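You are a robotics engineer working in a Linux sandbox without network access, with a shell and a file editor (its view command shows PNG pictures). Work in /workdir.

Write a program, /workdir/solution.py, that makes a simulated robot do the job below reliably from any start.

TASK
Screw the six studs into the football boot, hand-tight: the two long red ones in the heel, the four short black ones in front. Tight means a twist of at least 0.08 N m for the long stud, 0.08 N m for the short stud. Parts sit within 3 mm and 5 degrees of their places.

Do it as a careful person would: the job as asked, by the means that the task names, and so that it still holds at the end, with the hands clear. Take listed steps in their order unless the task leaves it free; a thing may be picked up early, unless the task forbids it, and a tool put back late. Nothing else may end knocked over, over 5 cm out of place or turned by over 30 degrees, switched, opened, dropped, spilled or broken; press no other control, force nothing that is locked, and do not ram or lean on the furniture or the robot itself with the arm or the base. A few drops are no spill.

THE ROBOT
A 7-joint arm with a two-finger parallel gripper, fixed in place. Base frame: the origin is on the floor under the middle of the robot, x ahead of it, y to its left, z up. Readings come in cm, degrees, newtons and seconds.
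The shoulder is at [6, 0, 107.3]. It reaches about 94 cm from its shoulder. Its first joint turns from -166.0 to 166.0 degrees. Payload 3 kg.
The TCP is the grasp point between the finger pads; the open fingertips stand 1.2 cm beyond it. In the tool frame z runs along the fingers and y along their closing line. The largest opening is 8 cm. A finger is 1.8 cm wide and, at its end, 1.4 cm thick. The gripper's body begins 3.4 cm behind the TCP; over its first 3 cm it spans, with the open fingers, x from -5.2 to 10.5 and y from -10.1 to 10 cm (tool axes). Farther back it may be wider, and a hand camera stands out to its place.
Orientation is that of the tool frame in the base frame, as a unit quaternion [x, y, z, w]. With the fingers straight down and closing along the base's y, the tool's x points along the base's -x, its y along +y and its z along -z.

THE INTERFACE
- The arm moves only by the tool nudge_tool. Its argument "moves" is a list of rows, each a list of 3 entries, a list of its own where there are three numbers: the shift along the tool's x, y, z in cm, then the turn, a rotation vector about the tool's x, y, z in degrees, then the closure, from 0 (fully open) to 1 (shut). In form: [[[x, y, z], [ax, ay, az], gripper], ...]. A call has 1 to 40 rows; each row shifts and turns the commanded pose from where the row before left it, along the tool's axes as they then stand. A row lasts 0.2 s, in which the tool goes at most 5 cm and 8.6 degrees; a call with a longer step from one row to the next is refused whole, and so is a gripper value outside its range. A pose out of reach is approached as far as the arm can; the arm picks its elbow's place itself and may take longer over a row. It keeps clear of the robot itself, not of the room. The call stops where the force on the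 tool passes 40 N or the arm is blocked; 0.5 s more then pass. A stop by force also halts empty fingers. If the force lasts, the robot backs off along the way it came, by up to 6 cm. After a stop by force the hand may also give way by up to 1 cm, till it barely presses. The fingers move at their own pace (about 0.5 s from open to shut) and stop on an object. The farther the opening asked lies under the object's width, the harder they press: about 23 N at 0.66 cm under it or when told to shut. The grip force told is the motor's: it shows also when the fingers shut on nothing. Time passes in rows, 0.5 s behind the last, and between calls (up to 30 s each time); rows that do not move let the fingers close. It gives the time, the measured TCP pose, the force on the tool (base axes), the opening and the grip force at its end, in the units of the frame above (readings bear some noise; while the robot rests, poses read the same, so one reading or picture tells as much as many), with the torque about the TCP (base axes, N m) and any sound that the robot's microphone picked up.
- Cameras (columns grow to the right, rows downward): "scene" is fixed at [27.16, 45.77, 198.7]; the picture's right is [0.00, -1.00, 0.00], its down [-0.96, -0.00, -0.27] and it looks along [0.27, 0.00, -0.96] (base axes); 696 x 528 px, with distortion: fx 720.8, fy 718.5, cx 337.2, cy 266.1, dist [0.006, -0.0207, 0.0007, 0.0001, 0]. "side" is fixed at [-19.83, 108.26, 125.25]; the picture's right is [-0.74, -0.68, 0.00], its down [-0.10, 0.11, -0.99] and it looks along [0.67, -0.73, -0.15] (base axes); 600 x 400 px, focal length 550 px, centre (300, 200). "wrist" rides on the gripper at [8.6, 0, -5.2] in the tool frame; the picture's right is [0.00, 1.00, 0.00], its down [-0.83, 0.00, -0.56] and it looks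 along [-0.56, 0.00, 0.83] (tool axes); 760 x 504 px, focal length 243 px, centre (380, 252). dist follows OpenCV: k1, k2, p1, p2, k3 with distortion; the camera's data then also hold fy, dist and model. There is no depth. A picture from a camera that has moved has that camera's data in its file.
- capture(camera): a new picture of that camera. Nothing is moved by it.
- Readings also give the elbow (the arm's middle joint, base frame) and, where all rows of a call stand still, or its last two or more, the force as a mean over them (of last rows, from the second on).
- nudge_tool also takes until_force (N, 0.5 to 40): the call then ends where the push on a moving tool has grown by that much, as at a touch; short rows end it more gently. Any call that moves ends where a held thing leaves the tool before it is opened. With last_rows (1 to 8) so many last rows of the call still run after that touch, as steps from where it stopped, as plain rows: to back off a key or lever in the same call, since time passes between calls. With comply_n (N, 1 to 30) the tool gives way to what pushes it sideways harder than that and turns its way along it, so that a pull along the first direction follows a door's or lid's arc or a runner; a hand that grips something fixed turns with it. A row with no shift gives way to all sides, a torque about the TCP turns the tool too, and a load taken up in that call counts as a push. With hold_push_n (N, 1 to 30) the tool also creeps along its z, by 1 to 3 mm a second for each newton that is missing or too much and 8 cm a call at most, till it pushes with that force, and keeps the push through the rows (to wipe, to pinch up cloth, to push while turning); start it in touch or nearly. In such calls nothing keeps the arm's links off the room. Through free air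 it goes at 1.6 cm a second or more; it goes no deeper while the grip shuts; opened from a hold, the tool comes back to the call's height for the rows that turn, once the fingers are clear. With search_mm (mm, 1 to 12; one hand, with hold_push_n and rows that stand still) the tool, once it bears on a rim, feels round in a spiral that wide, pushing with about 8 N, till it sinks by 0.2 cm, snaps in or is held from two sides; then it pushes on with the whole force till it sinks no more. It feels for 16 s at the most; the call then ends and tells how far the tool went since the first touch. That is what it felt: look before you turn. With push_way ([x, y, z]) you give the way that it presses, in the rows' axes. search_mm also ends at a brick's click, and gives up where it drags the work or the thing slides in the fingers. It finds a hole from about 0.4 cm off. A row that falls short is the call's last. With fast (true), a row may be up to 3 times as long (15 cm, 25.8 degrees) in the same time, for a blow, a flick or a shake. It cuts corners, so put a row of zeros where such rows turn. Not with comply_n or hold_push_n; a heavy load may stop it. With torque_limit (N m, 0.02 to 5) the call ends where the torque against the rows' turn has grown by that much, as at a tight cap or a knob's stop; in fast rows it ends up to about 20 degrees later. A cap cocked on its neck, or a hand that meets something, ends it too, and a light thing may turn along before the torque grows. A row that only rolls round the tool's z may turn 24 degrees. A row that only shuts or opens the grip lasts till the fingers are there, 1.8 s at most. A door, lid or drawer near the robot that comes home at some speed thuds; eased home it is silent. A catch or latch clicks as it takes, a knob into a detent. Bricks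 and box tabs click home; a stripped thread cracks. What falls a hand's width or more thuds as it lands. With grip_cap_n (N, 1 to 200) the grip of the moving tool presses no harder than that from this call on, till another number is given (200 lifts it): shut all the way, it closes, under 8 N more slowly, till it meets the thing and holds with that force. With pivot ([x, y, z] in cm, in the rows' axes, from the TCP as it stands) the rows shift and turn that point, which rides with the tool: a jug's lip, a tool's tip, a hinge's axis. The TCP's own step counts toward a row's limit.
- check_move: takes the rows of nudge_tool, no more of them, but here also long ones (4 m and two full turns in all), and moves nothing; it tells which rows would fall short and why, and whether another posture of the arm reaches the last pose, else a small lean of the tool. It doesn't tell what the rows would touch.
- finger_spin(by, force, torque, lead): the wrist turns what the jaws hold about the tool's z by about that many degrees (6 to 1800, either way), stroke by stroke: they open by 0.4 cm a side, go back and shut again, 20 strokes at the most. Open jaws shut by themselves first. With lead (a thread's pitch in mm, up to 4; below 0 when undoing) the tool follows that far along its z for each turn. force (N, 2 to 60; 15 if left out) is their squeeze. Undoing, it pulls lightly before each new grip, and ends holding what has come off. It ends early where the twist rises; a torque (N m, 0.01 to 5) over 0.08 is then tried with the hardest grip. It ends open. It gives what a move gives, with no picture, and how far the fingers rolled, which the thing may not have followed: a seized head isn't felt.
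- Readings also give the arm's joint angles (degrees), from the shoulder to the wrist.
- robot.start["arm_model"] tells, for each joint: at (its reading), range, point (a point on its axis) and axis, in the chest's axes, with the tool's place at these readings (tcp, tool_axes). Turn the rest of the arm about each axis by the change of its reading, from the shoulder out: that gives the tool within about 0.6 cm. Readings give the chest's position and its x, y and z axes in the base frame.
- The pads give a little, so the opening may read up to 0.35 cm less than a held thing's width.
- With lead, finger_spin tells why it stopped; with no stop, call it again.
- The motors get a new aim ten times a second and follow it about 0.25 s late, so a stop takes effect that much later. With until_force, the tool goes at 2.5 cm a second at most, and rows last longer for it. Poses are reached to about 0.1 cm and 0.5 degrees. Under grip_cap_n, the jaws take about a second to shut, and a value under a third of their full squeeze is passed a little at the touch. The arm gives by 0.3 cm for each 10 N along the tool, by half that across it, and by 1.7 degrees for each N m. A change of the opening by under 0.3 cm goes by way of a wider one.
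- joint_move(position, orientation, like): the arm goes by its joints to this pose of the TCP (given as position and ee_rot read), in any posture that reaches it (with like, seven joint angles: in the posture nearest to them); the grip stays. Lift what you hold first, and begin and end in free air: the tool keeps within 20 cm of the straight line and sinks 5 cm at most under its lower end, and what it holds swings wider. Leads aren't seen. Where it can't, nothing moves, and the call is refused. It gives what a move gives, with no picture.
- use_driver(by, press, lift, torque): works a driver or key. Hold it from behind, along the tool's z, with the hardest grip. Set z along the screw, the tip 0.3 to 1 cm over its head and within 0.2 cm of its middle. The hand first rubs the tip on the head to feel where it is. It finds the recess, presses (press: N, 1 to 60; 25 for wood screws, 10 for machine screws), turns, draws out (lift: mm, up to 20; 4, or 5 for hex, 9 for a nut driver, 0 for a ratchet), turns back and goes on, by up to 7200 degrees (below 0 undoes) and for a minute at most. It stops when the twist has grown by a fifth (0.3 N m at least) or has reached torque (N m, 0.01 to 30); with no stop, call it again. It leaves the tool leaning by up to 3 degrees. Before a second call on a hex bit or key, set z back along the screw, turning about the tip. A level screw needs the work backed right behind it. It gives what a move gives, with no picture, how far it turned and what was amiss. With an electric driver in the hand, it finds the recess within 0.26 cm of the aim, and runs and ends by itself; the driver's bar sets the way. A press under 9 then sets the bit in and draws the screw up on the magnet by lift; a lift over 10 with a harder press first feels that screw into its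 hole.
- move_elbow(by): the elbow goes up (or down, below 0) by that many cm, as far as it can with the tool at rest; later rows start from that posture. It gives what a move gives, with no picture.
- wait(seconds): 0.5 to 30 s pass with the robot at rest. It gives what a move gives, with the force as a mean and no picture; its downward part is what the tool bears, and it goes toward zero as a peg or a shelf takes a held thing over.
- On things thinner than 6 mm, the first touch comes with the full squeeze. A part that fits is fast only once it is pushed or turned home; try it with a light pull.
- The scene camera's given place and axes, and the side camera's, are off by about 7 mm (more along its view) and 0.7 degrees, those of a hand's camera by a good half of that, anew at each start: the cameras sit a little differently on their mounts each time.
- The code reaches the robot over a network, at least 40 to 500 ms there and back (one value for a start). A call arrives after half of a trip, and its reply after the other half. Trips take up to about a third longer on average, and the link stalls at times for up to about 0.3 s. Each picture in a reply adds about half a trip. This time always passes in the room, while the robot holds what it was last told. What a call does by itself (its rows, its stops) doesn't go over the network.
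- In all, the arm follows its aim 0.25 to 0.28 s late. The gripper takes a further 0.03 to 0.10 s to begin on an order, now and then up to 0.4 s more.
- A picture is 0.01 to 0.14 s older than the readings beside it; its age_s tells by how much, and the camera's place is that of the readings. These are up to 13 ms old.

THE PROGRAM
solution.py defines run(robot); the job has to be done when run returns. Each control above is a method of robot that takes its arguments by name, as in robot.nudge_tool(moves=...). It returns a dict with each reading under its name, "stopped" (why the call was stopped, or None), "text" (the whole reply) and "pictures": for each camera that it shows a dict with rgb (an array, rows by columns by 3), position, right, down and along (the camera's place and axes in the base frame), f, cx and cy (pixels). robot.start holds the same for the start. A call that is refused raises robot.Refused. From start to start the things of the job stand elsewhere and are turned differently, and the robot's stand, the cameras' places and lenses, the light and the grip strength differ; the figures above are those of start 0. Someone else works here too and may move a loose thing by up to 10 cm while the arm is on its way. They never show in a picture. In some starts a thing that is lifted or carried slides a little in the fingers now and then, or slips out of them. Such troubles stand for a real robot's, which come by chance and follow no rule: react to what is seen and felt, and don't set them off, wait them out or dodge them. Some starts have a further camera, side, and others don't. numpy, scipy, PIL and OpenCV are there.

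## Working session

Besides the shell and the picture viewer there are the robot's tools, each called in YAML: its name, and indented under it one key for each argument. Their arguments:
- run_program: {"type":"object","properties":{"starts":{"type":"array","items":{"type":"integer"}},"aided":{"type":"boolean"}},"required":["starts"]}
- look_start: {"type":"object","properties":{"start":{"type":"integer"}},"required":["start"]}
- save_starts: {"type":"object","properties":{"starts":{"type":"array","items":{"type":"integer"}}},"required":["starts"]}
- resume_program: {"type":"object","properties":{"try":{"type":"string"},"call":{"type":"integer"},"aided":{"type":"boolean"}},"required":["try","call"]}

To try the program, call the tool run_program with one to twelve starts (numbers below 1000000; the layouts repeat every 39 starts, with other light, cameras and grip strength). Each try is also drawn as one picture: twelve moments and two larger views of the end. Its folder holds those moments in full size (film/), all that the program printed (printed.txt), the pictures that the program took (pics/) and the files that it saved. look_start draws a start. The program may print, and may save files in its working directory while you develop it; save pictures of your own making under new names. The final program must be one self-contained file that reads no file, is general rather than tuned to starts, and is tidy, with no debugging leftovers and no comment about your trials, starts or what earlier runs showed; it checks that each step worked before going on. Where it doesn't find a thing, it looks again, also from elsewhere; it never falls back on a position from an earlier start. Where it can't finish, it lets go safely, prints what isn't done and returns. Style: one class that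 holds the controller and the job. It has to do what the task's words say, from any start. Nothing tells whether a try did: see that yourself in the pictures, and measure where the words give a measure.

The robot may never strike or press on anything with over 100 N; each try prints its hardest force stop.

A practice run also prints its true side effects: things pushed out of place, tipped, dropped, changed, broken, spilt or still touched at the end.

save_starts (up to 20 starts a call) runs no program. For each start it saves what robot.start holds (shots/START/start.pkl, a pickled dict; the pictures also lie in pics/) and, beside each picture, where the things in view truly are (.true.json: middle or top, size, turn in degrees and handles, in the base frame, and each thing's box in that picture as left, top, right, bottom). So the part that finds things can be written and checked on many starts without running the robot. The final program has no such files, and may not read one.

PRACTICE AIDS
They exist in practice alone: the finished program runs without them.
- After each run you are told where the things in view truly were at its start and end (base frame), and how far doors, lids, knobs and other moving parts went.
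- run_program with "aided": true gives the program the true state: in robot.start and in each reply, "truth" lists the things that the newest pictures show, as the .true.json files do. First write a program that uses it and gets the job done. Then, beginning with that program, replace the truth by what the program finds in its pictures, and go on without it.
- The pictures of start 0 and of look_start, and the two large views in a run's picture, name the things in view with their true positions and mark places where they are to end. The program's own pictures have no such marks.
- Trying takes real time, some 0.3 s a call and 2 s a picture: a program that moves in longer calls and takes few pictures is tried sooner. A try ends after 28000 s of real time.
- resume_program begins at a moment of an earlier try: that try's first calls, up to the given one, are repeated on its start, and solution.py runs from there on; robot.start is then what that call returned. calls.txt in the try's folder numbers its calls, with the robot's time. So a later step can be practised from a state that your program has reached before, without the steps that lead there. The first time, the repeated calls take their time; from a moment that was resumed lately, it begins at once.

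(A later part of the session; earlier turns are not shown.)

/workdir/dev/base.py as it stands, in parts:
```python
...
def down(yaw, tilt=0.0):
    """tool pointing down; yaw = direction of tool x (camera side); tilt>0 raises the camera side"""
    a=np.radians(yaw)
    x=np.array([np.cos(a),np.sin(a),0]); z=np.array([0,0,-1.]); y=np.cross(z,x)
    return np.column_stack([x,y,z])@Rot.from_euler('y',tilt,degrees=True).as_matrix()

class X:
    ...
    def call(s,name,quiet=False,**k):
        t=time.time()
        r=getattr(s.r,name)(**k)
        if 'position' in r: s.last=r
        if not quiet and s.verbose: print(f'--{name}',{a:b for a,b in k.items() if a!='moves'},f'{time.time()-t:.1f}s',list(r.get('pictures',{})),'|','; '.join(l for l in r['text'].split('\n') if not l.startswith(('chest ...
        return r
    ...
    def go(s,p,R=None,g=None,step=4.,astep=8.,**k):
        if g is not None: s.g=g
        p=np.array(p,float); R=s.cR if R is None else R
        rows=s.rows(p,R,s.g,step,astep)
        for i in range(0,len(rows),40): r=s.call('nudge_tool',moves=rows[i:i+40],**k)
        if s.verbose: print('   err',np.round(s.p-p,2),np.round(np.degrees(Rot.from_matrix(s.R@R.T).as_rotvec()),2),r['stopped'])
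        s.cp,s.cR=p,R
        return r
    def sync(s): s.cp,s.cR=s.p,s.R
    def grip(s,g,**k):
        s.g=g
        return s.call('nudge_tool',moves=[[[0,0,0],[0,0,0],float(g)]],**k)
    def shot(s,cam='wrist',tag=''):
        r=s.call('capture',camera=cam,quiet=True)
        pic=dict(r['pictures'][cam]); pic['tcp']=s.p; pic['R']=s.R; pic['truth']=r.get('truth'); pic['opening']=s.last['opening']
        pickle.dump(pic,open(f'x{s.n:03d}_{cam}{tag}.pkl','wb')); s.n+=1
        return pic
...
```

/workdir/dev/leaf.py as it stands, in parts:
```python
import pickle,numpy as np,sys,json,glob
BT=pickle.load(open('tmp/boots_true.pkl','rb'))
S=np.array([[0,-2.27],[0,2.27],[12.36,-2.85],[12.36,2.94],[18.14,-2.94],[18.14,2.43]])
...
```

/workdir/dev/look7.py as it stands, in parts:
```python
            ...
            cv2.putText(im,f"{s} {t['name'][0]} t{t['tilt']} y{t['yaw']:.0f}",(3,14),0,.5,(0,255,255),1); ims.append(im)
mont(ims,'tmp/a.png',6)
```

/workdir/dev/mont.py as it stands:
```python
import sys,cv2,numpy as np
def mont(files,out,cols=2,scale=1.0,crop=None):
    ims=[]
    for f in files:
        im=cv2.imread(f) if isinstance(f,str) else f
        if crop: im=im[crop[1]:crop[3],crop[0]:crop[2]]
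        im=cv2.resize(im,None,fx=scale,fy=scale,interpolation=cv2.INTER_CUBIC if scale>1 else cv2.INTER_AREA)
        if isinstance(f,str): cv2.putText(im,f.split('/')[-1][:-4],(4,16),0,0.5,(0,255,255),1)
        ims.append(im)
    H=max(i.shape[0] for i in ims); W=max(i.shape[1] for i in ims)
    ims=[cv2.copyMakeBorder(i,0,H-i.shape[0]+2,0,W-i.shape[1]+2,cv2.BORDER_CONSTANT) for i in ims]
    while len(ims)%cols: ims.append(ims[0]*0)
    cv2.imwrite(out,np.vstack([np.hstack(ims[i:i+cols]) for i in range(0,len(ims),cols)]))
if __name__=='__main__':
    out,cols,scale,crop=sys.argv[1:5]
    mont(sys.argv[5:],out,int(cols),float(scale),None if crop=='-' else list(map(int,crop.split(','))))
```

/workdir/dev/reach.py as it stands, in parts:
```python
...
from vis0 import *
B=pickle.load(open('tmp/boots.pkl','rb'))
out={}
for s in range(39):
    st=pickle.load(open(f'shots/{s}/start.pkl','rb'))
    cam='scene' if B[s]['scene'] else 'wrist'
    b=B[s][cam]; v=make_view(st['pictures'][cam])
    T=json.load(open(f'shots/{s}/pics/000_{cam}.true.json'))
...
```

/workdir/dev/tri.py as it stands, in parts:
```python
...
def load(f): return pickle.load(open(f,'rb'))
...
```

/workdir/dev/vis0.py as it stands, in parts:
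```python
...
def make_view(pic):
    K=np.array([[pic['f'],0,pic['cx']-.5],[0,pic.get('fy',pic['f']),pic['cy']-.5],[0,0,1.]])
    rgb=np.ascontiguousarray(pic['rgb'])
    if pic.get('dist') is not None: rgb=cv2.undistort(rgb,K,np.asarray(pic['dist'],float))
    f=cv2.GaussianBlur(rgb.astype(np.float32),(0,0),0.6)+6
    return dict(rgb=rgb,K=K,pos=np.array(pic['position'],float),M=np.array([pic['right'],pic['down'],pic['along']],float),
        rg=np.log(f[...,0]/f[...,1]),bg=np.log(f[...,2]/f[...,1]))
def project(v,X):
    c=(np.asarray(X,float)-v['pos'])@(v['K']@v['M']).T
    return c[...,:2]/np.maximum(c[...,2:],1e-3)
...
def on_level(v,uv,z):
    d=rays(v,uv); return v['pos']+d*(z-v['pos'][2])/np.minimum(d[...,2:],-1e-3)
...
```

```bash
cd /workdir; cat > dev/orth.py <<'E'
import pickle,numpy as np,sys,cv2
sys.path.insert(0,'dev')
from vis0 import *
from mont import mont
BT=pickle.load(open('tmp/boots_true.pkl','rb')); B=pickle.load(open('tmp/boots.pkl','rb'))
ims=[]
for s in range(39):
    st=pickle.load(open(f'shots/{s}/start.pkl','rb')); cam='scene' if B[s]['scene'] else 'wrist'
    v=make_view(st['pictures'][cam]); o=on_level(v,project(v,B[s][cam][1]),100.78); a=BT[s][1]
    k=3.6; U,V=np.meshgrid(np.arange(-35,38,1/k),np.arange(24,-20,-1/k))
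    X=np.stack([o[0]+U*np.cos(a)-V*np.sin(a),o[1]+U*np.sin(a)+V*np.cos(a),0*U+90],-1)
    uv=project(v,X).astype(np.float32); im=cv2.remap(v['rgb'],uv[...,0],uv[...,1],cv2.INTER_LINEAR)[:,:,::-1].copy()
    P=lambda x,y:(int((x+35)*k),int((24-y)*k))
    cv2.rectangle(im,P(-4.4,5.2),P(23.3,-5.4),(0,255,255),1); cv2.putText(im,str(s),(2,150),0,.5,(0,0,255),2); ims.append(im)
mont(ims,'tmp/a.png',6)
E
python3 dev/orth.py
```

```text
(no output)
```

View /workdir/tmp/a.png

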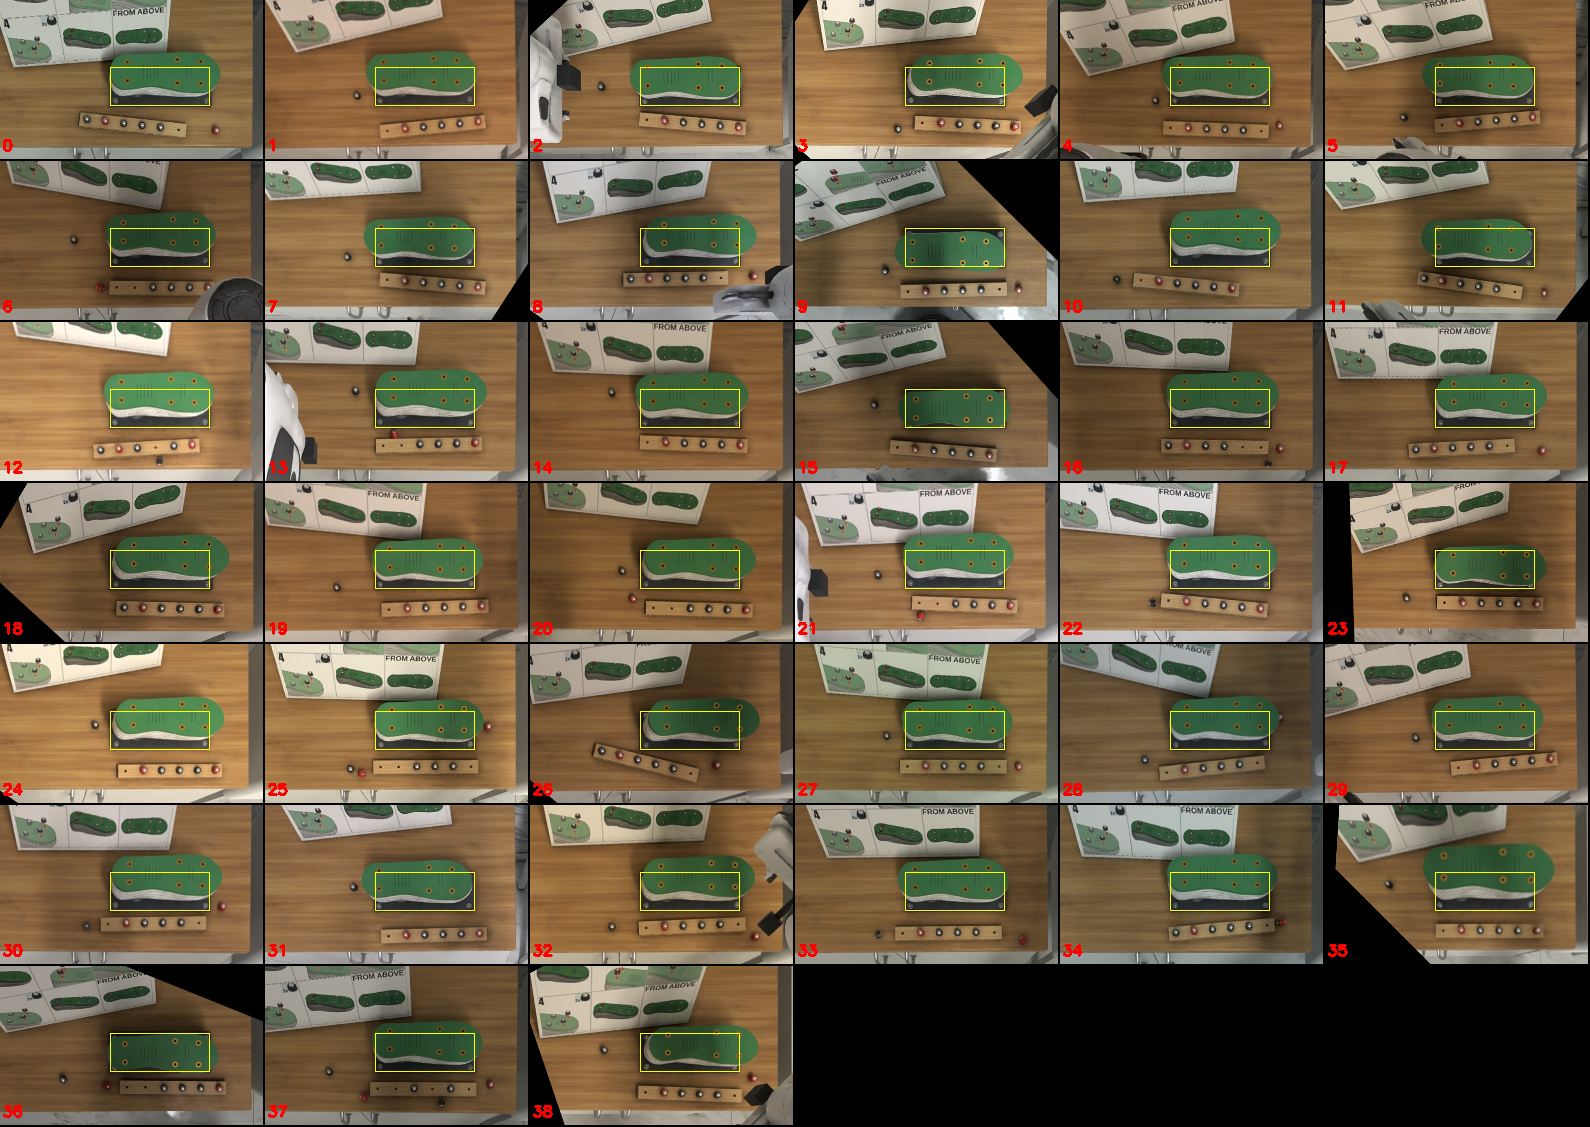

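```bash
cd /workdir; cat dev/e4.py | head -50; python3 - <<'E'
import json
t=json.load(open('shots/0/pics/000_scene.true.json')); t=t if isinstance(t,list) else t['things']
for x in t: print(x['name'],x['centre'],x['yaw'])
E
```

```text
def run(robot):
    x=X(robot)
    H=np.array([[63.199,44.338],[67.734,44.332],[62.6,31.977],[68.389,31.967],[62.5,26.203],[67.872,26.198]]); Z=100.745
    x.go([35,45,115],down(180))
    Z0=[0,0,0]
    for s,h,dyaw,u in [([54.8,45.1],H[2],30,[1,0]),([54.3,40.1],H[4],15,[0,1])]:
        R=down(174+dyaw)
        x.go([*s,108],R,g=0.58)
        x.go([*s,93.15],R,step=2); x.st('at')
        x.grip(1,grip_cap_n=20); x.shot(); x.st('gripped')
        x.go([*s,108],R); x.st('lifted')
        x.go([*h,108],down(180)); x.st('carried')
        for o in (0.45,0.35,0.27,0.2,0.14,0.08,0):
            q=h+o*np.array(u)
            x.go([*q,Z+2.7],down(180)); x.st(f'above {o}')
            x.go([*q,Z+1.0],step=0.1,until_force=4); x.st('touch'); x.sync()
            x.call('nudge_tool',moves=[[Z0,Z0,1]]*3); x.st('still')
            x.call('nudge_tool',moves=[[[0,0,-.15],Z0,1]]+[[Z0,Z0,1]]*3); x.st('pull'); x.sync()
            if x.last['mean force'][2]<-1.5: break
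        x.shot()
        x.call('nudge_tool',moves=[[[0,0,.2],Z0,1]]+[[Z0,Z0,1]]*3); x.st('push')
        print(x.last['text'])
        for k in range(9):
            j=x.last['joint angles'][6]
            n=int((110-j)/24)
            x.call('nudge_tool',moves=[[Z0,[0,0,24],1]]*n,torque_limit=0.15); x.st(f'stroke {k} {n*24}')
            if x.last['stopped']: print(x.last['text']); x.call('nudge_tool',moves=[[Z0,Z0,1]]*3); x.st('still'); break
            x.call('nudge_tool',moves=[[Z0,Z0,.64]]+[[Z0,[0,0,-24],.64]]*10+[[[0,0,.066],Z0,.64],[Z0,Z0,1]]); x.st('back')
        x.grip(.6); x.sync()
        x.go(x.cp+[0,0,6]); x.go(x.cp,down(180)); x.shot(); x.st('end')
long stud [55.3, 50.1, 92.3] -96.0
long stud [53.1, 19.9, 91.2] -24.0
short stud [55.9, 55.0, 92.0] -96.0
short stud [54.8, 45.1, 92.0] -96.0
short stud [54.3, 40.1, 92.0] -96.0
short stud [53.7, 35.2, 92.0] -96.0
```

save_starts:
  starts: [39,78,117]

```text
shots/39: start.pkl, pics/000_scene.true.json, pics/000_wrist.true.json, pics/000_side.true.json
shots/78: start.pkl, pics/000_scene.true.json, pics/000_wrist.true.json, pics/000_side.true.json
shots/117: start.pkl, pics/000_scene.true.json, pics/000_wrist.true.json, pics/000_side.true.json
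```

```bash
cd /workdir; python3 - <<'E'
import pickle
for s in (0,39,78,117): print(s,pickle.load(open(f'shots/{s}/start.pkl','rb'))['position'])
E
cat > dev/e8.py <<'E'
import sys
def run(robot):
    sys.stdout=open('log.txt','w')
    x=X(robot); Z0=[0,0,0]
    H=np.array([[63.199,44.338],[67.734,44.332],[62.6,31.977],[68.389,31.967],[62.5,26.203],[67.872,26.198]]); Z=100.745
    S=[[53.7,35.2],[54.3,40.1],[54.8,45.1],[55.3,50.1],[55.9,55.0]]; HH=[H[2],H[4],H[5],H[1],H[3]]
    var=int(np.argmin([abs(robot.start['position'][1]-y) for y in STARTS]))
    x.go(x.p+[0,0,0]); x.go([40,40,112],down(180))
    def still(tag): x.call('nudge_tool',moves=[[Z0,Z0,x.g]]*3); x.st(tag)
    def pull():
        x.sync(); up=(x.R.T@[0,0,.25]).tolist()
        x.call('nudge_tool',moves=[[up,Z0,1]]+[[Z0,Z0,1]]*3); x.st('pull'); x.sync()
        return x.last['mean force'][2]<-1.5
    def tcp(seat,R,th,a=np.array([0,0,1.])):
        return seat+a*(0.33+.85*abs(np.cos(np.radians(th)))+.9*abs(np.sin(np.radians(th))))-R[:,2]*.35
    def pick(s,th=0,cap=20,yaw=204):
        R=down(yaw,th); p=tcp(np.array([*s,91.6]),R,th)
        x.go([*(p-3*R[:,2])[:2],108],R,g=0.58); x.go(p-3*R[:,2],R); x.go(p,R,step=1.5); x.st('at')
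        x.grip(1,grip_cap_n=cap); x.st('gripped'); x.go([*p[:2],108],R); x.st('lifted'); x.shot()
    def leave():
        x.grip(.6); x.st('open'); x.sync(); x.go(x.cp-2*x.cR[:,2]); x.go(x.cp+[0,0,4]); x.st('left'); x.shot()
    def touch(h,R,th,a=np.array([0,0,1.]),f=3):
        p=tcp(np.array([*h,Z])+.55*a,R,th,a)
        x.go([*p[:2],108],R); x.go(p+[0,0,.5],R); x.st('above')
        x.go(p-[0,0,.5],step=0.08,until_force=f); x.st('touch'); x.sync(); still('still')
    for k,(s,h) in enumerate(zip(S,HH)):
        print('=== trial',var,k)
        if var==0:
            t=(5,9,14,20,28)[k]; pick(s); R=down(180,t); a=-R[:,2]
            for dx in (0,.1,-.1,.2):
                touch(h+[dx,0],R,0,a)
                if pull(): break
                x.go(x.cp+[0,0,1])
            leave()
        elif var==1:
            pick(s,cap=(20,60,40,40,40)[k]); R=down(180)
            touch(h+[(.3,0),(.25,.25),(0,.3),(.4,0),(-.3,-.1)][k],R,0)
            r=x.call('nudge_tool',moves=[[Z0,Z0,1]]*3,hold_push_n=(8,8,4,2,4)[k],search_mm=5); x.st('search'); print(r['text'].split('\n')[-3:],r['stopped'])
            still('still'); pull(); leave()
        elif var==2:
            pick(s,cap=30); R=down(180)
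            touch(h+[.4,(0,.05,.08,.12,0)[k]],R,0,f=2)
            if k==4: x.go(x.cp+[0,0,.15]); still('hover')
            for i in range(10):
                x.call('nudge_tool',moves=[[[.08,0,0],Z0,1]]+[[Z0,Z0,1]]*2); x.st('glide')
                if abs(x.last['mean force'][0])>5: break
            pull(); leave()
        else:
            th=(-30,-50,-55,-55,-45)[k]; pick(s,th,cap=30,yaw=(204,204,204,144,144)[k]); R=down(180,th)
            for dx in (0,.12,-.12,.24,-.24):
                touch(h+[dx,0],R,th)
                if pull(): break
                x.go(x.cp+[0,0,1])
            leave()
E
python3 - <<'E' > /workdir/dev/_st.py
import pickle
print('STARTS=',[pickle.load(open(f'/workdir/shots/{s}/start.pkl','rb'))['position'][1] for s in (0,39,78,117)])
E
cat dev/base.py dev/_st.py dev/e8.py > solution.py
```

```text
0 [4.76, 37.4, 128.09]
39 [35.92, 25.83, 124.05]
78 [24.79, 37.71, 127.7]
117 [29.62, 30.28, 122.94]
```

run_program:
  starts: [0,39,78,117]
  aided: true

```text
start 0: the program ran to its end; ended at 212 s after 153 calls; force stops 8, the hardest at 61 N; side effects: none; picture: runs/011_start0/film.png
truly, at the start (base frame, cm): long stud middle [55.3, 50.1, 92.3], turned -96.0 degrees; long stud middle [53.1, 19.9, 91.2], turned -24.0 degrees; short stud middle [55.9, 55.0, 92.0], turned -96.0 degrees; short stud middle [54.8, 45.1, 92.0], turned -96.0 degrees; short stud middle [54.3, 40.1, 92.0], turned -96.0 degrees; short stud middle [53.7, 35.2, 92.0], turned -96.0 degrees
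truly, at the end (base frame, cm): long stud middle [64.8, 46.5, 101.9], turned -107.0 degrees; long stud middle [53.1, 19.9, 91.2], turned -24.0 degrees; short stud middle [68.3, 36.2, 101.7], turned -85.0 degrees; short stud middle [63.4, 28.4, 101.7], turned 128.0 degrees; short stud middle [62.4, 26.2, 101.7], turned -125.0 degrees; short stud middle [62.5, 32.0, 101.7], turned -120.0 degrees; stud block middle [54.5, 42.6, 90.8], turned -96.0 degrees; leaflet middle [81.7, 55.1, 103.3], turned -86.0 degrees; soap dispenser pump middle [96.6, 21.8, 105.8], slid to -0.0 (shut 0.0, open 1.3); soap dispenser middle [97.1, 21.0, 96.8], turned -60.0 degrees
truly, parts that move: soap dispenser pump slides from 0 (shut) to 13 (open) mm: -0 at the start, -0 to -0 on the way, -0 at the end; right shoe cupboard door turns from 0 (shut) to 108 (open) degrees: 0 at the start, 0 to 0 on the way, 0 at the end

start 39: the program ran to its end; ended at 174 s after 87 calls; force stops 1, the hardest at 40 N; side effects: none; picture: runs/011_start39/film.png
truly, at the start (base frame, cm): long stud middle [55.3, 50.1, 92.3], turned -96.0 degrees; long stud middle [53.1, 19.9, 91.2], turned -24.0 degrees; short stud middle [55.9, 55.0, 92.0], turned -96.0 degrees; short stud middle [54.8, 45.1, 92.0], turned -96.0 degrees; short stud middle [54.3, 40.1, 92.0], turned -96.0 degrees; short stud middle [53.7, 35.2, 92.0], turned -96.0 degrees; stud block middle [54.5, 42.6, 90.8], turned -96.0 degrees
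truly, at the end (base frame, cm): long stud middle [67.7, 44.3, 102.0], turned -119.0 degrees; long stud middle [53.1, 19.9, 91.2], turned -24.0 degrees; short stud middle [55.9, 55.0, 92.0], turned -96.0 degrees; short stud middle [67.8, 26.2, 101.7], turned -120.0 degrees; short stud middle [62.5, 26.2, 101.7], turned -120.0 degrees; short stud middle [62.5, 31.9, 101.7], turned -120.0 degrees; stud block middle [54.5, 42.6, 90.8], turned -96.0 degrees; leaflet middle [81.7, 55.1, 103.3], turned -86.0 degrees; soap dispenser pump middle [96.6, 21.8, 105.8], slid to -0.0 (shut 0.0, open 1.3); soap dispenser middle [97.1, 21.0, 96.8], turned -60.0 degrees
truly, parts that move: soap dispenser pump slides from 0 (shut) to 13 (open) mm: -0 at the start, -0 to -0 on the way, -0 at the end; right shoe cupboard door turns from 0 (shut) to 108 (open) degrees: 0 at the start, 0 to 0 on the way, 0 at the end

start 78: the program ran to its end; ended at 146 s after 119 calls; force stops 1, the hardest at 40 N; side effects: none; picture: runs/011_start78/film.png
truly, at the start (base frame, cm): long stud middle [55.3, 50.1, 92.3], turned -96.0 degrees; long stud middle [53.1, 19.9, 91.2], turned -24.0 degrees; short stud middle [55.9, 55.1, 92.0], turned -96.0 degrees; short stud middle [54.8, 45.1, 92.0], turned -96.0 degrees; short stud middle [54.2, 40.2, 92.0], turned -96.0 degrees; short stud middle [53.7, 35.2, 92.0], turned -96.0 degrees
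truly, at the end (base frame, cm): long stud middle [67.4, 44.5, 102.0], turned -120.0 degrees; long stud middle [53.1, 19.9, 91.2], turned -24.0 degrees; short stud middle [55.9, 55.1, 92.0], turned -96.0 degrees; short stud middle [67.8, 26.2, 101.7], turned -120.0 degrees; short stud middle [62.4, 26.2, 101.7], turned -120.0 degrees; short stud middle [62.5, 32.0, 101.7], turned -120.0 degrees; stud block middle [54.5, 42.8, 90.8], turned -96.0 degrees; leaflet middle [81.6, 55.1, 103.3], turned -86.0 degrees; soap dispenser pump middle [96.6, 21.9, 105.8], slid to -0.0 (shut 0.0, open 1.3); soap dispenser middle [97.1, 21.0, 96.8], turned -60.0 degrees
truly, parts that move: right shoe cupboard door turns from 0 (shut) to 108 (open) degrees: 0 at the start, 0 to 0 on the way, 0 at the end; soap dispenser pump slides from 0 (shut) to 13 (open) mm: -0 at the start, -0 to -0 on the way, -0 at the end

start 117: the program ran to its end; ended at 244 s after 183 calls; force stops 0; side effects: none; picture: runs/011_start117/film.png
truly, at the start (base frame, cm): long stud middle [55.3, 50.1, 92.3], turned -96.0 degrees; long stud middle [53.1, 19.9, 91.2], turned -24.0 degrees; short stud middle [55.9, 55.0, 92.0], turned -96.0 degrees; short stud middle [54.8, 45.1, 92.0], turned -96.0 degrees; short stud middle [54.3, 40.1, 92.0], turned -96.0 degrees; short stud middle [53.7, 35.2, 92.0], turned -96.0 degrees; stud block middle [54.5, 42.6, 90.8], turned -96.0 degrees
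truly, at the end (base frame, cm): long stud middle [67.6, 44.3, 102.0], turned -59.0 degrees; long stud middle [53.1, 19.9, 91.2], turned -24.0 degrees; short stud middle [68.3, 31.9, 101.7], turned -60.0 degrees; short stud middle [67.8, 26.2, 101.7], turned -119.0 degrees; short stud middle [62.4, 26.2, 101.7], turned -120.0 degrees; short stud middle [62.5, 31.9, 101.7], turned -121.0 degrees; stud block middle [54.5, 42.6, 90.8], turned -96.0 degrees; leaflet middle [81.7, 55.1, 103.3], turned -86.0 degrees; soap dispenser pump middle [96.6, 21.8, 105.8], slid to -0.0 (shut 0.0, open 1.3); soap dispenser middle [97.1, 21.0, 96.8], turned -60.0 degrees
truly, parts that move: right shoe cupboard door turns from 0 (shut) to 108 (open) degrees: 0 at the start, 0 to 0 on the way, 0 at the end; soap dispenser pump slides from 0 (shut) to 13 (open) mm: -0 at the start, -0 to -0 on the way, -0 at the end
```

```bash
cd /workdir; f(){ sed -e "s/ M \[[^]]*\]//; s/ j7 [-0-9.]*//; s/ t [0-9.]* p/ /" $1 | cut -c1-${2:-170}; }; f runs/011_start0/log.txt 150 | grep -v -E "^(at|above|gripped|still)" | head -70; echo; f runs/011_start39/log.txt 330 | grep -v -E "^(at|above|gripped|still)"
```

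```text
=== trial 0 0
lifted  [53.64, 35.11, 107.62] F [-0.1, 0.5, -0.4] open 1.57 18.3 | ([53.7, 35.1, 106.6], -96.0, 0) None 
touch  [62.72, 31.95, 102.87] F [-0.1, -1.7, 0.7] open 1.57 18.7 | ([62.5, 31.9, 101.7], -120.0, 0) stopped in row 6: the force on the tool changed by
pull  [62.72, 31.96, 103.07] F [0.36, 0.3, -1.53] open 1.57 18.2 | ([62.5, 32.0, 102.0], -120.0, 0) None 
open  [62.71, 31.95, 103.05] F [0.16, -0.42, -0.13] open 3.2 0.1 | ([62.5, 32.0, 101.7], -120.0, 0) None 
left  [62.84, 31.87, 109.17] F [0.0, 0.2, -0.5] open 3.2 0.0 | ([62.5, 32.0, 101.7], -120.0, 0) None 
=== trial 0 1
lifted  [54.24, 40.41, 107.95] F [1.0, -0.3, -0.8] open 1.55 18.2 | ([54.0, 40.3, 106.9], -96.0, 0) None 
touch  [62.88, 26.19, 102.89] F [-0.1, 0.2, -0.8] open 1.55 18.8 | ([62.4, 26.2, 101.9], -120.0, 6) stopped in row 6: the force on the tool changed by
pull  [62.9, 26.17, 103.19] F [-0.19, -0.26, -0.05] open 1.55 18.8 | ([62.4, 26.2, 102.2], -120.0, 6) None 
touch  [62.89, 26.19, 102.88] F [-0.9, -1.5, 0.3] open 1.55 18.9 | ([62.4, 26.2, 101.9], -120.0, 6) stopped in row 8: the force on the tool changed by
pull  [62.91, 26.28, 103.11] F [0.11, -0.19, 0.02] open 1.55 18.6 | ([62.4, 26.3, 102.1], -120.0, 6) None 
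touch  [62.68, 26.14, 102.79] F [-0.4, -0.4, 1.0] open 1.55 19.0 | ([62.2, 26.1, 101.8], -119.0, 6) stopped in row 10: the force on the tool changed b
pull  [62.78, 26.23, 103.07] F [0.28, 0.05, 0.25] open 1.55 18.8 | ([62.3, 26.2, 102.1], -119.0, 6) None 
touch  [62.88, 26.2, 102.93] F [-0.3, -1.4, -0.6] open 1.55 18.6 | ([62.4, 26.2, 101.9], -120.0, 6) stopped in row 7: the force on the tool changed by
pull  [62.86, 26.19, 103.17] F [-0.27, -0.01, -0.2] open 1.55 18.6 | ([62.4, 26.2, 102.2], -120.0, 6) None 
open  [62.78, 26.1, 104.21] F [-0.11, 0.08, 0.26] open 3.18 0.1 | ([62.4, 26.2, 101.7], -125.0, 0) None 
left  [63.18, 26.17, 110.16] F [0.5, 0.4, 0.0] open 3.18 0.1 | ([62.4, 26.2, 101.7], -125.0, 0) None 
=== trial 0 2
lifted  [55.01, 45.36, 107.97] F [0.3, 0.5, -0.4] open 1.57 18.3 | ([55.0, 45.3, 107.0], -96.0, 0) None 
touch  [68.47, 26.27, 102.75] F [-0.3, -0.5, 0.4] open 1.57 18.4 | ([68.1, 26.3, 101.8], -119.0, 14) stopped in row 9: the force on the tool changed b
pull  [68.46, 26.19, 102.97] F [-0.15, 0.04, -0.2] open 1.57 18.8 | ([68.1, 26.2, 102.0], -119.0, 14) None 
touch  [68.57, 26.28, 102.75] F [-0.7, -0.4, 1.0] open 1.57 18.4 | ([68.2, 26.3, 101.8], -119.0, 14) stopped in row 12: the force on the tool changed 
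pull  [68.55, 26.3, 102.94] F [0.25, 0.01, -0.08] open 1.57 18.8 | ([68.2, 26.3, 102.0], -119.0, 14) None 
touch  [68.34, 26.2, 102.83] F [0.3, -0.2, -1.0] open 0.0 0.0 | ([63.4, 28.4, 101.7], 128.0, 101) stopped in row 8: the held thing left the tool; the 
pull  [68.34, 26.19, 103.17] F [-0.05, -0.01, -0.38] open 0.0 0.1 | ([63.4, 28.4, 101.7], 128.0, 101) None 
touch  [68.57, 26.21, 102.25] F [-0.1, -0.3, 0.4] open 0.0 0.1 | ([63.4, 28.4, 101.7], 128.0, 101) None 
pull  [68.5, 26.19, 102.48] F [0.11, 0.09, -0.02] open 0.0 0.1 | ([63.4, 28.4, 101.7], 128.0, 101) None 
open  [68.61, 26.2, 103.57] F [0.04, -0.08, -0.07] open 3.2 0.1 | ([63.4, 28.4, 101.7], 128.0, 101) None 
left  [69.0, 26.27, 109.35] F [1.4, -0.6, -1.2] open 3.2 0.1 | ([63.4, 28.4, 101.7], 128.0, 101) None 
=== trial 0 3
lifted  [55.4, 50.05, 107.66] F [0.2, 0.0, -0.3] open 1.56 18.1 | ([55.5, 50.1, 106.6], -96.0, 0) None 
touch  [63.67, 46.7, 103.04] F [-0.9, 0.2, 1.1] open 1.56 17.8 | ([63.6, 46.7, 102.0], -110.0, 12) stopped in row 5: the force on the tool changed by 
pull  [63.65, 46.6, 103.25] F [-0.04, -0.22, -0.01] open 1.56 18.2 | ([63.6, 46.6, 102.2], -110.0, 12) None 
touch  [64.2, 46.71, 102.75] F [0.2, 0.2, 1.5] open 1.57 18.1 | ([64.1, 46.7, 102.0], -109.0, 15) stopped in row 3: the force on the tool changed by a
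pull  [64.21, 46.76, 102.85] F [0.02, 0.12, 0.06] open 1.57 18.0 | ([64.1, 46.8, 102.1], -109.0, 15) None 
touch  [64.35, 46.74, 102.75] F [1.5, 0.1, 2.2] open 1.58 18.0 | ([64.2, 46.7, 102.0], -109.0, 15) stopped in row 3: the force on the tool changed by 
pull  [64.36, 46.72, 102.96] F [0.2, -0.46, 0.06] open 1.58 18.1 | ([64.2, 46.7, 102.2], -109.0, 15) None 
touch  [64.66, 46.62, 102.75] F [0.3, 0.2, 1.4] open 1.58 17.7 | ([64.5, 46.6, 102.0], -109.0, 15) stopped in row 4: the force on the tool changed by 
pull  [64.65, 46.63, 102.89] F [0.07, 0.11, -0.33] open 1.58 17.8 | ([64.5, 46.6, 102.2], -109.0, 15) None 
open  [64.53, 46.51, 104.01] F [0.07, -0.12, -0.14] open 3.18 0.1 | ([64.8, 46.5, 101.9], -107.0, 35) None 
left  [64.48, 46.42, 105.09] F [0.1, -0.6, -0.1] open 3.18 0.1 | ([64.8, 46.5, 101.9], -107.0, 35) None 
=== trial 0 4
lifted  [55.58, 54.45, 107.66] F [0.4, -0.1, -1.0] open 1.84 17.8 | ([55.9, 54.6, 106.7], -99.0, 0) None 
touch  [66.28, 37.63, 102.76] F [0.3, -0.3, 1.1] open 1.84 17.3 | ([66.3, 37.7, 101.8], -115.0, 22) stopped in row 2: the force on the tool changed by
pull  [66.18, 37.66, 102.91] F [-0.01, 0.08, 0.08] open 1.84 17.8 | ([66.2, 37.7, 101.9], -115.0, 22) None 
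touch  [66.91, 36.91, 102.25] F [1.2, 0.1, 2.6] open 1.85 18.0 | ([67.0, 36.9, 101.8], -115.0, 31) stopped in row 2: the force on the tool changed by 
pull  [66.9, 36.91, 102.55] F [-0.12, 0.13, 0.13] open 1.85 18.3 | ([67.0, 36.9, 102.1], -115.0, 31) None 
touch  [66.92, 36.77, 102.28] F [0.5, -0.3, 0.9] open 1.85 18.1 | ([67.0, 36.7, 101.8], -115.0, 31) stopped in row 3: the force on the tool changed by
pull  [66.93, 36.74, 102.45] F [-0.13, 0.11, 0.01] open 1.85 18.1 | ([67.0, 36.7, 102.0], -115.0, 31) None 
touch  [66.88, 36.77, 102.29] F [-0.1, 0.1, 1.3] open 1.85 18.2 | ([67.0, 36.8, 101.8], -115.0, 31) stopped in row 5: the force on the tool changed by
pull  [66.89, 36.77, 102.46] F [0.04, -0.08, 0.12] open 1.85 18.1 | ([67.0, 36.8, 102.0], -115.0, 31) None 
open  [66.94, 36.74, 103.5] F [0.22, 0.12, -0.28] open 3.24 0.0 | ([68.3, 36.2, 101.7], -85.0, 101) None 
left  [66.79, 36.58, 104.63] F [0.1, -0.7, -0.2] open 3.24 0.0 | ([68.3, 36.2, 101.7], -85.0, 101) None 

=== trial 1 0
lifted  [53.73, 35.09, 108.01] F [0.4, 0.1, -0.7] open 1.6 18.3 | ([53.9, 35.2, 106.9], -96.0, 0) None 
touch  [62.9, 32.08, 102.82] F [-0.7, -0.5, -0.8] open 1.6 17.3 | ([63.1, 32.1, 101.8], -120.0, 0) stopped in row 11: the force on the tool changed by as much as was asked; the commanded po 
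search  [62.44, 31.95, 102.72] F [-0.71, 0.15, 7.96] open 1.57 15.8 | ([62.5, 31.9, 101.7], -120.0, 0) None 
['the tool went since the first touch: [-0.48, -0.01, -0.08]', 'chest position: [-0.04, -0.02, 107.29]', 'chest axes: [[1.0, 0.0, 0.0004], [0.0, 1.0, 0.0002], [-0.0004, -0.0002, 1.0]]'] None
pull  [62.44, 31.95, 102.73] F [-4.45, -1.49, 4.92] open 1.57 15.6 | ([62.5, 31.9, 101.7], -120.0, 0) None 
open  [62.44, 31.94, 102.7] F [0.33, 0.18, 0.37] open 3.2 0.1 | ([62.5, 31.9, 101.7], -120.0, 0) None 
left  [62.55, 31.96, 108.57] F [0.1, 0.4, -0.4] open 3.2 0.1 | ([62.5, 31.9, 101.7], -120.0, 0) None 
=== trial 1 1
lifted  [54.43, 40.26, 108.05] F [-0.4, 0.6, 0.2] open 1.57 27.7 | ([54.2, 40.2, 107.0], -96.0, 0) None 
touch  [62.8, 26.66, 102.77] F [-0.6, -0.6, 0.2] open 1.57 28.4 | ([62.6, 26.6, 101.8], -120.0, 0) stopped in row 7: the force on the tool changed by as much as was asked; the commanded pos 
search  [62.66, 26.17, 102.73] F [-0.4, -1.62, 7.67] open 1.57 27.5 | ([62.4, 26.2, 101.7], -120.0, 0) stopped in row 3: it sank and bears again, or is held from two sides; the commanded pose i 
['chest position: [-0.02, -0.01, 107.29]', 'chest axes: [[1.0, 0.0, 0.0001], [0.0, 1.0, 0.0001], [-0.0001, -0.0001, 1.0]]', 'stopped in row 3: it sank and bears again, or is held from two sides; the commanded pose is now the measured one'] stopped in row 3: it sank and bears again, or is held from two sides; the commanded pose i
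pull  [62.69, 26.19, 102.91] F [-2.98, -0.97, -1.05] open 1.57 27.4 | ([62.5, 26.2, 101.9], -120.0, 0) None 
open  [62.71, 26.19, 102.93] F [-0.5, -0.26, 0.03] open 3.25 0.1 | ([62.5, 26.2, 101.7], -120.0, 0) None 
left  [62.66, 26.31, 108.65] F [0.2, -0.6, -0.7] open 3.25 0.1 | ([62.5, 26.2, 101.7], -120.0, 0) None 
=== trial 1 2
lifted  [54.84, 45.21, 108.03] F [0.7, -0.6, -0.3] open 1.5 28.4 | ([54.8, 45.2, 106.9], -96.0, 0) None 
touch  [67.96, 26.48, 102.92] F [0.5, -0.3, 0.0] open 1.5 27.7 | ([67.9, 26.5, 101.8], -120.0, 0) stopped in row 9: the force on the tool changed by as much as was asked; the commanded pos 
search  [67.92, 26.17, 102.86] F [0.55, 0.35, 2.84] open 1.5 27.8 | ([67.8, 26.2, 101.7], -120.0, 0) None 
['the tool went since the first touch: [-0.03, -0.31, -0.04]', 'chest position: [-0.01, 0.0, 107.29]', 'chest axes: [[1.0, 0.0, 0.0], [0.0, 1.0, 0.0], [0.0, 0.0, 1.0]]'] None
pull  [67.93, 26.17, 103.16] F [0.24, 0.1, -1.07] open 1.5 27.9 | ([67.8, 26.2, 102.1], -120.0, 0) None 
open  [67.93, 26.17, 103.15] F [0.2, 0.16, -0.1] open 3.25 0.1 | ([67.8, 26.2, 101.7], -120.0, 0) None 
left  [67.92, 26.27, 109.11] F [0.3, 0.3, -1.4] open 3.25 0.0 | ([67.8, 26.2, 101.7], -120.0, 0) None 
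=== trial 1 3
lifted  [55.3, 49.92, 108.09] F [-0.1, -1.0, -0.7] open 1.59 27.9 | ([55.4, 50.0, 107.3], -96.0, 0) None 
touch  [68.06, 44.36, 102.79] F [0.3, -0.2, -0.9] open 1.59 28.0 | ([68.1, 44.4, 102.0], -120.0, 0) stopped in row 9: the force on the tool changed by as much as was asked; the commanded pos 
search  [67.7, 44.28, 102.76] F [-0.85, -0.33, 1.13] open 1.59 27.7 | ([67.7, 44.3, 102.0], -119.0, 0) stopped in row 3: it sank and bears again, or is held from two sides; the commanded pose i 
['chest position: [-0.01, 0.0, 107.29]', 'chest axes: [[1.0, 0.0, 0.0], [0.0, 1.0, 0.0], [0.0, 0.0, 1.0]]', 'stopped in row 3: it sank and bears again, or is held from two sides; the commanded pose is now the measured one'] stopped in row 3: it sank and bears again, or is held from two sides; the commanded pose is now the measur
pull  [67.7, 44.32, 102.96] F [-0.1, 0.13, -0.06] open 1.59 28.2 | ([67.7, 44.3, 102.2], -119.0, 0) None 
open  [67.7, 44.32, 102.96] F [0.09, 0.27, 0.2] open 3.16 0.2 | ([67.7, 44.3, 102.0], -119.0, 0) None 
left  [67.71, 44.13, 109.02] F [-0.3, -0.4, -0.3] open 3.16 0.1 | ([67.7, 44.3, 102.0], -119.0, 0) None 
=== trial 1 4
lifted  [55.93, 54.76, 110.27] F [0.6, -0.7, -1.0] open 0.01 22.1 | ([67.7, 44.3, 102.0], -119.0, 0) None 
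touch  [68.18, 31.81, 104.44] F [1.4, -0.9, 0.6] open 0.01 21.9 | ([67.8, 26.2, 101.7], -120.0, 0) None 
search  [68.03, 32.32, 102.05] F [-0.08, -0.11, 3.43] open 0.01 22.1 | ([62.5, 31.9, 101.7], -120.0, 0) None 
['chest position: [-0.02, 0.0, 107.29]', 'chest axes: [[1.0, 0.0, 0.0001], [0.0, 1.0, 0.0], [-0.0001, 0.0, 1.0]]', 'stops so far: 1, the hardest at 40 N'] None
pull  [68.13, 32.27, 102.16] F [0.34, -0.23, 0.34] open 0.01 21.9 | ([62.5, 31.9, 101.7], -120.0, 0) None 
open  [68.13, 32.28, 102.16] F [-0.02, -0.07, 0.26] open 3.2 0.1 | ([62.5, 31.9, 101.7], -120.0, 0) None 
left  [67.95, 32.49, 108.02] F [-0.3, 0.2, -1.3] open 3.2 0.0 | ([62.5, 31.9, 101.7], -120.0, 0) None 
```

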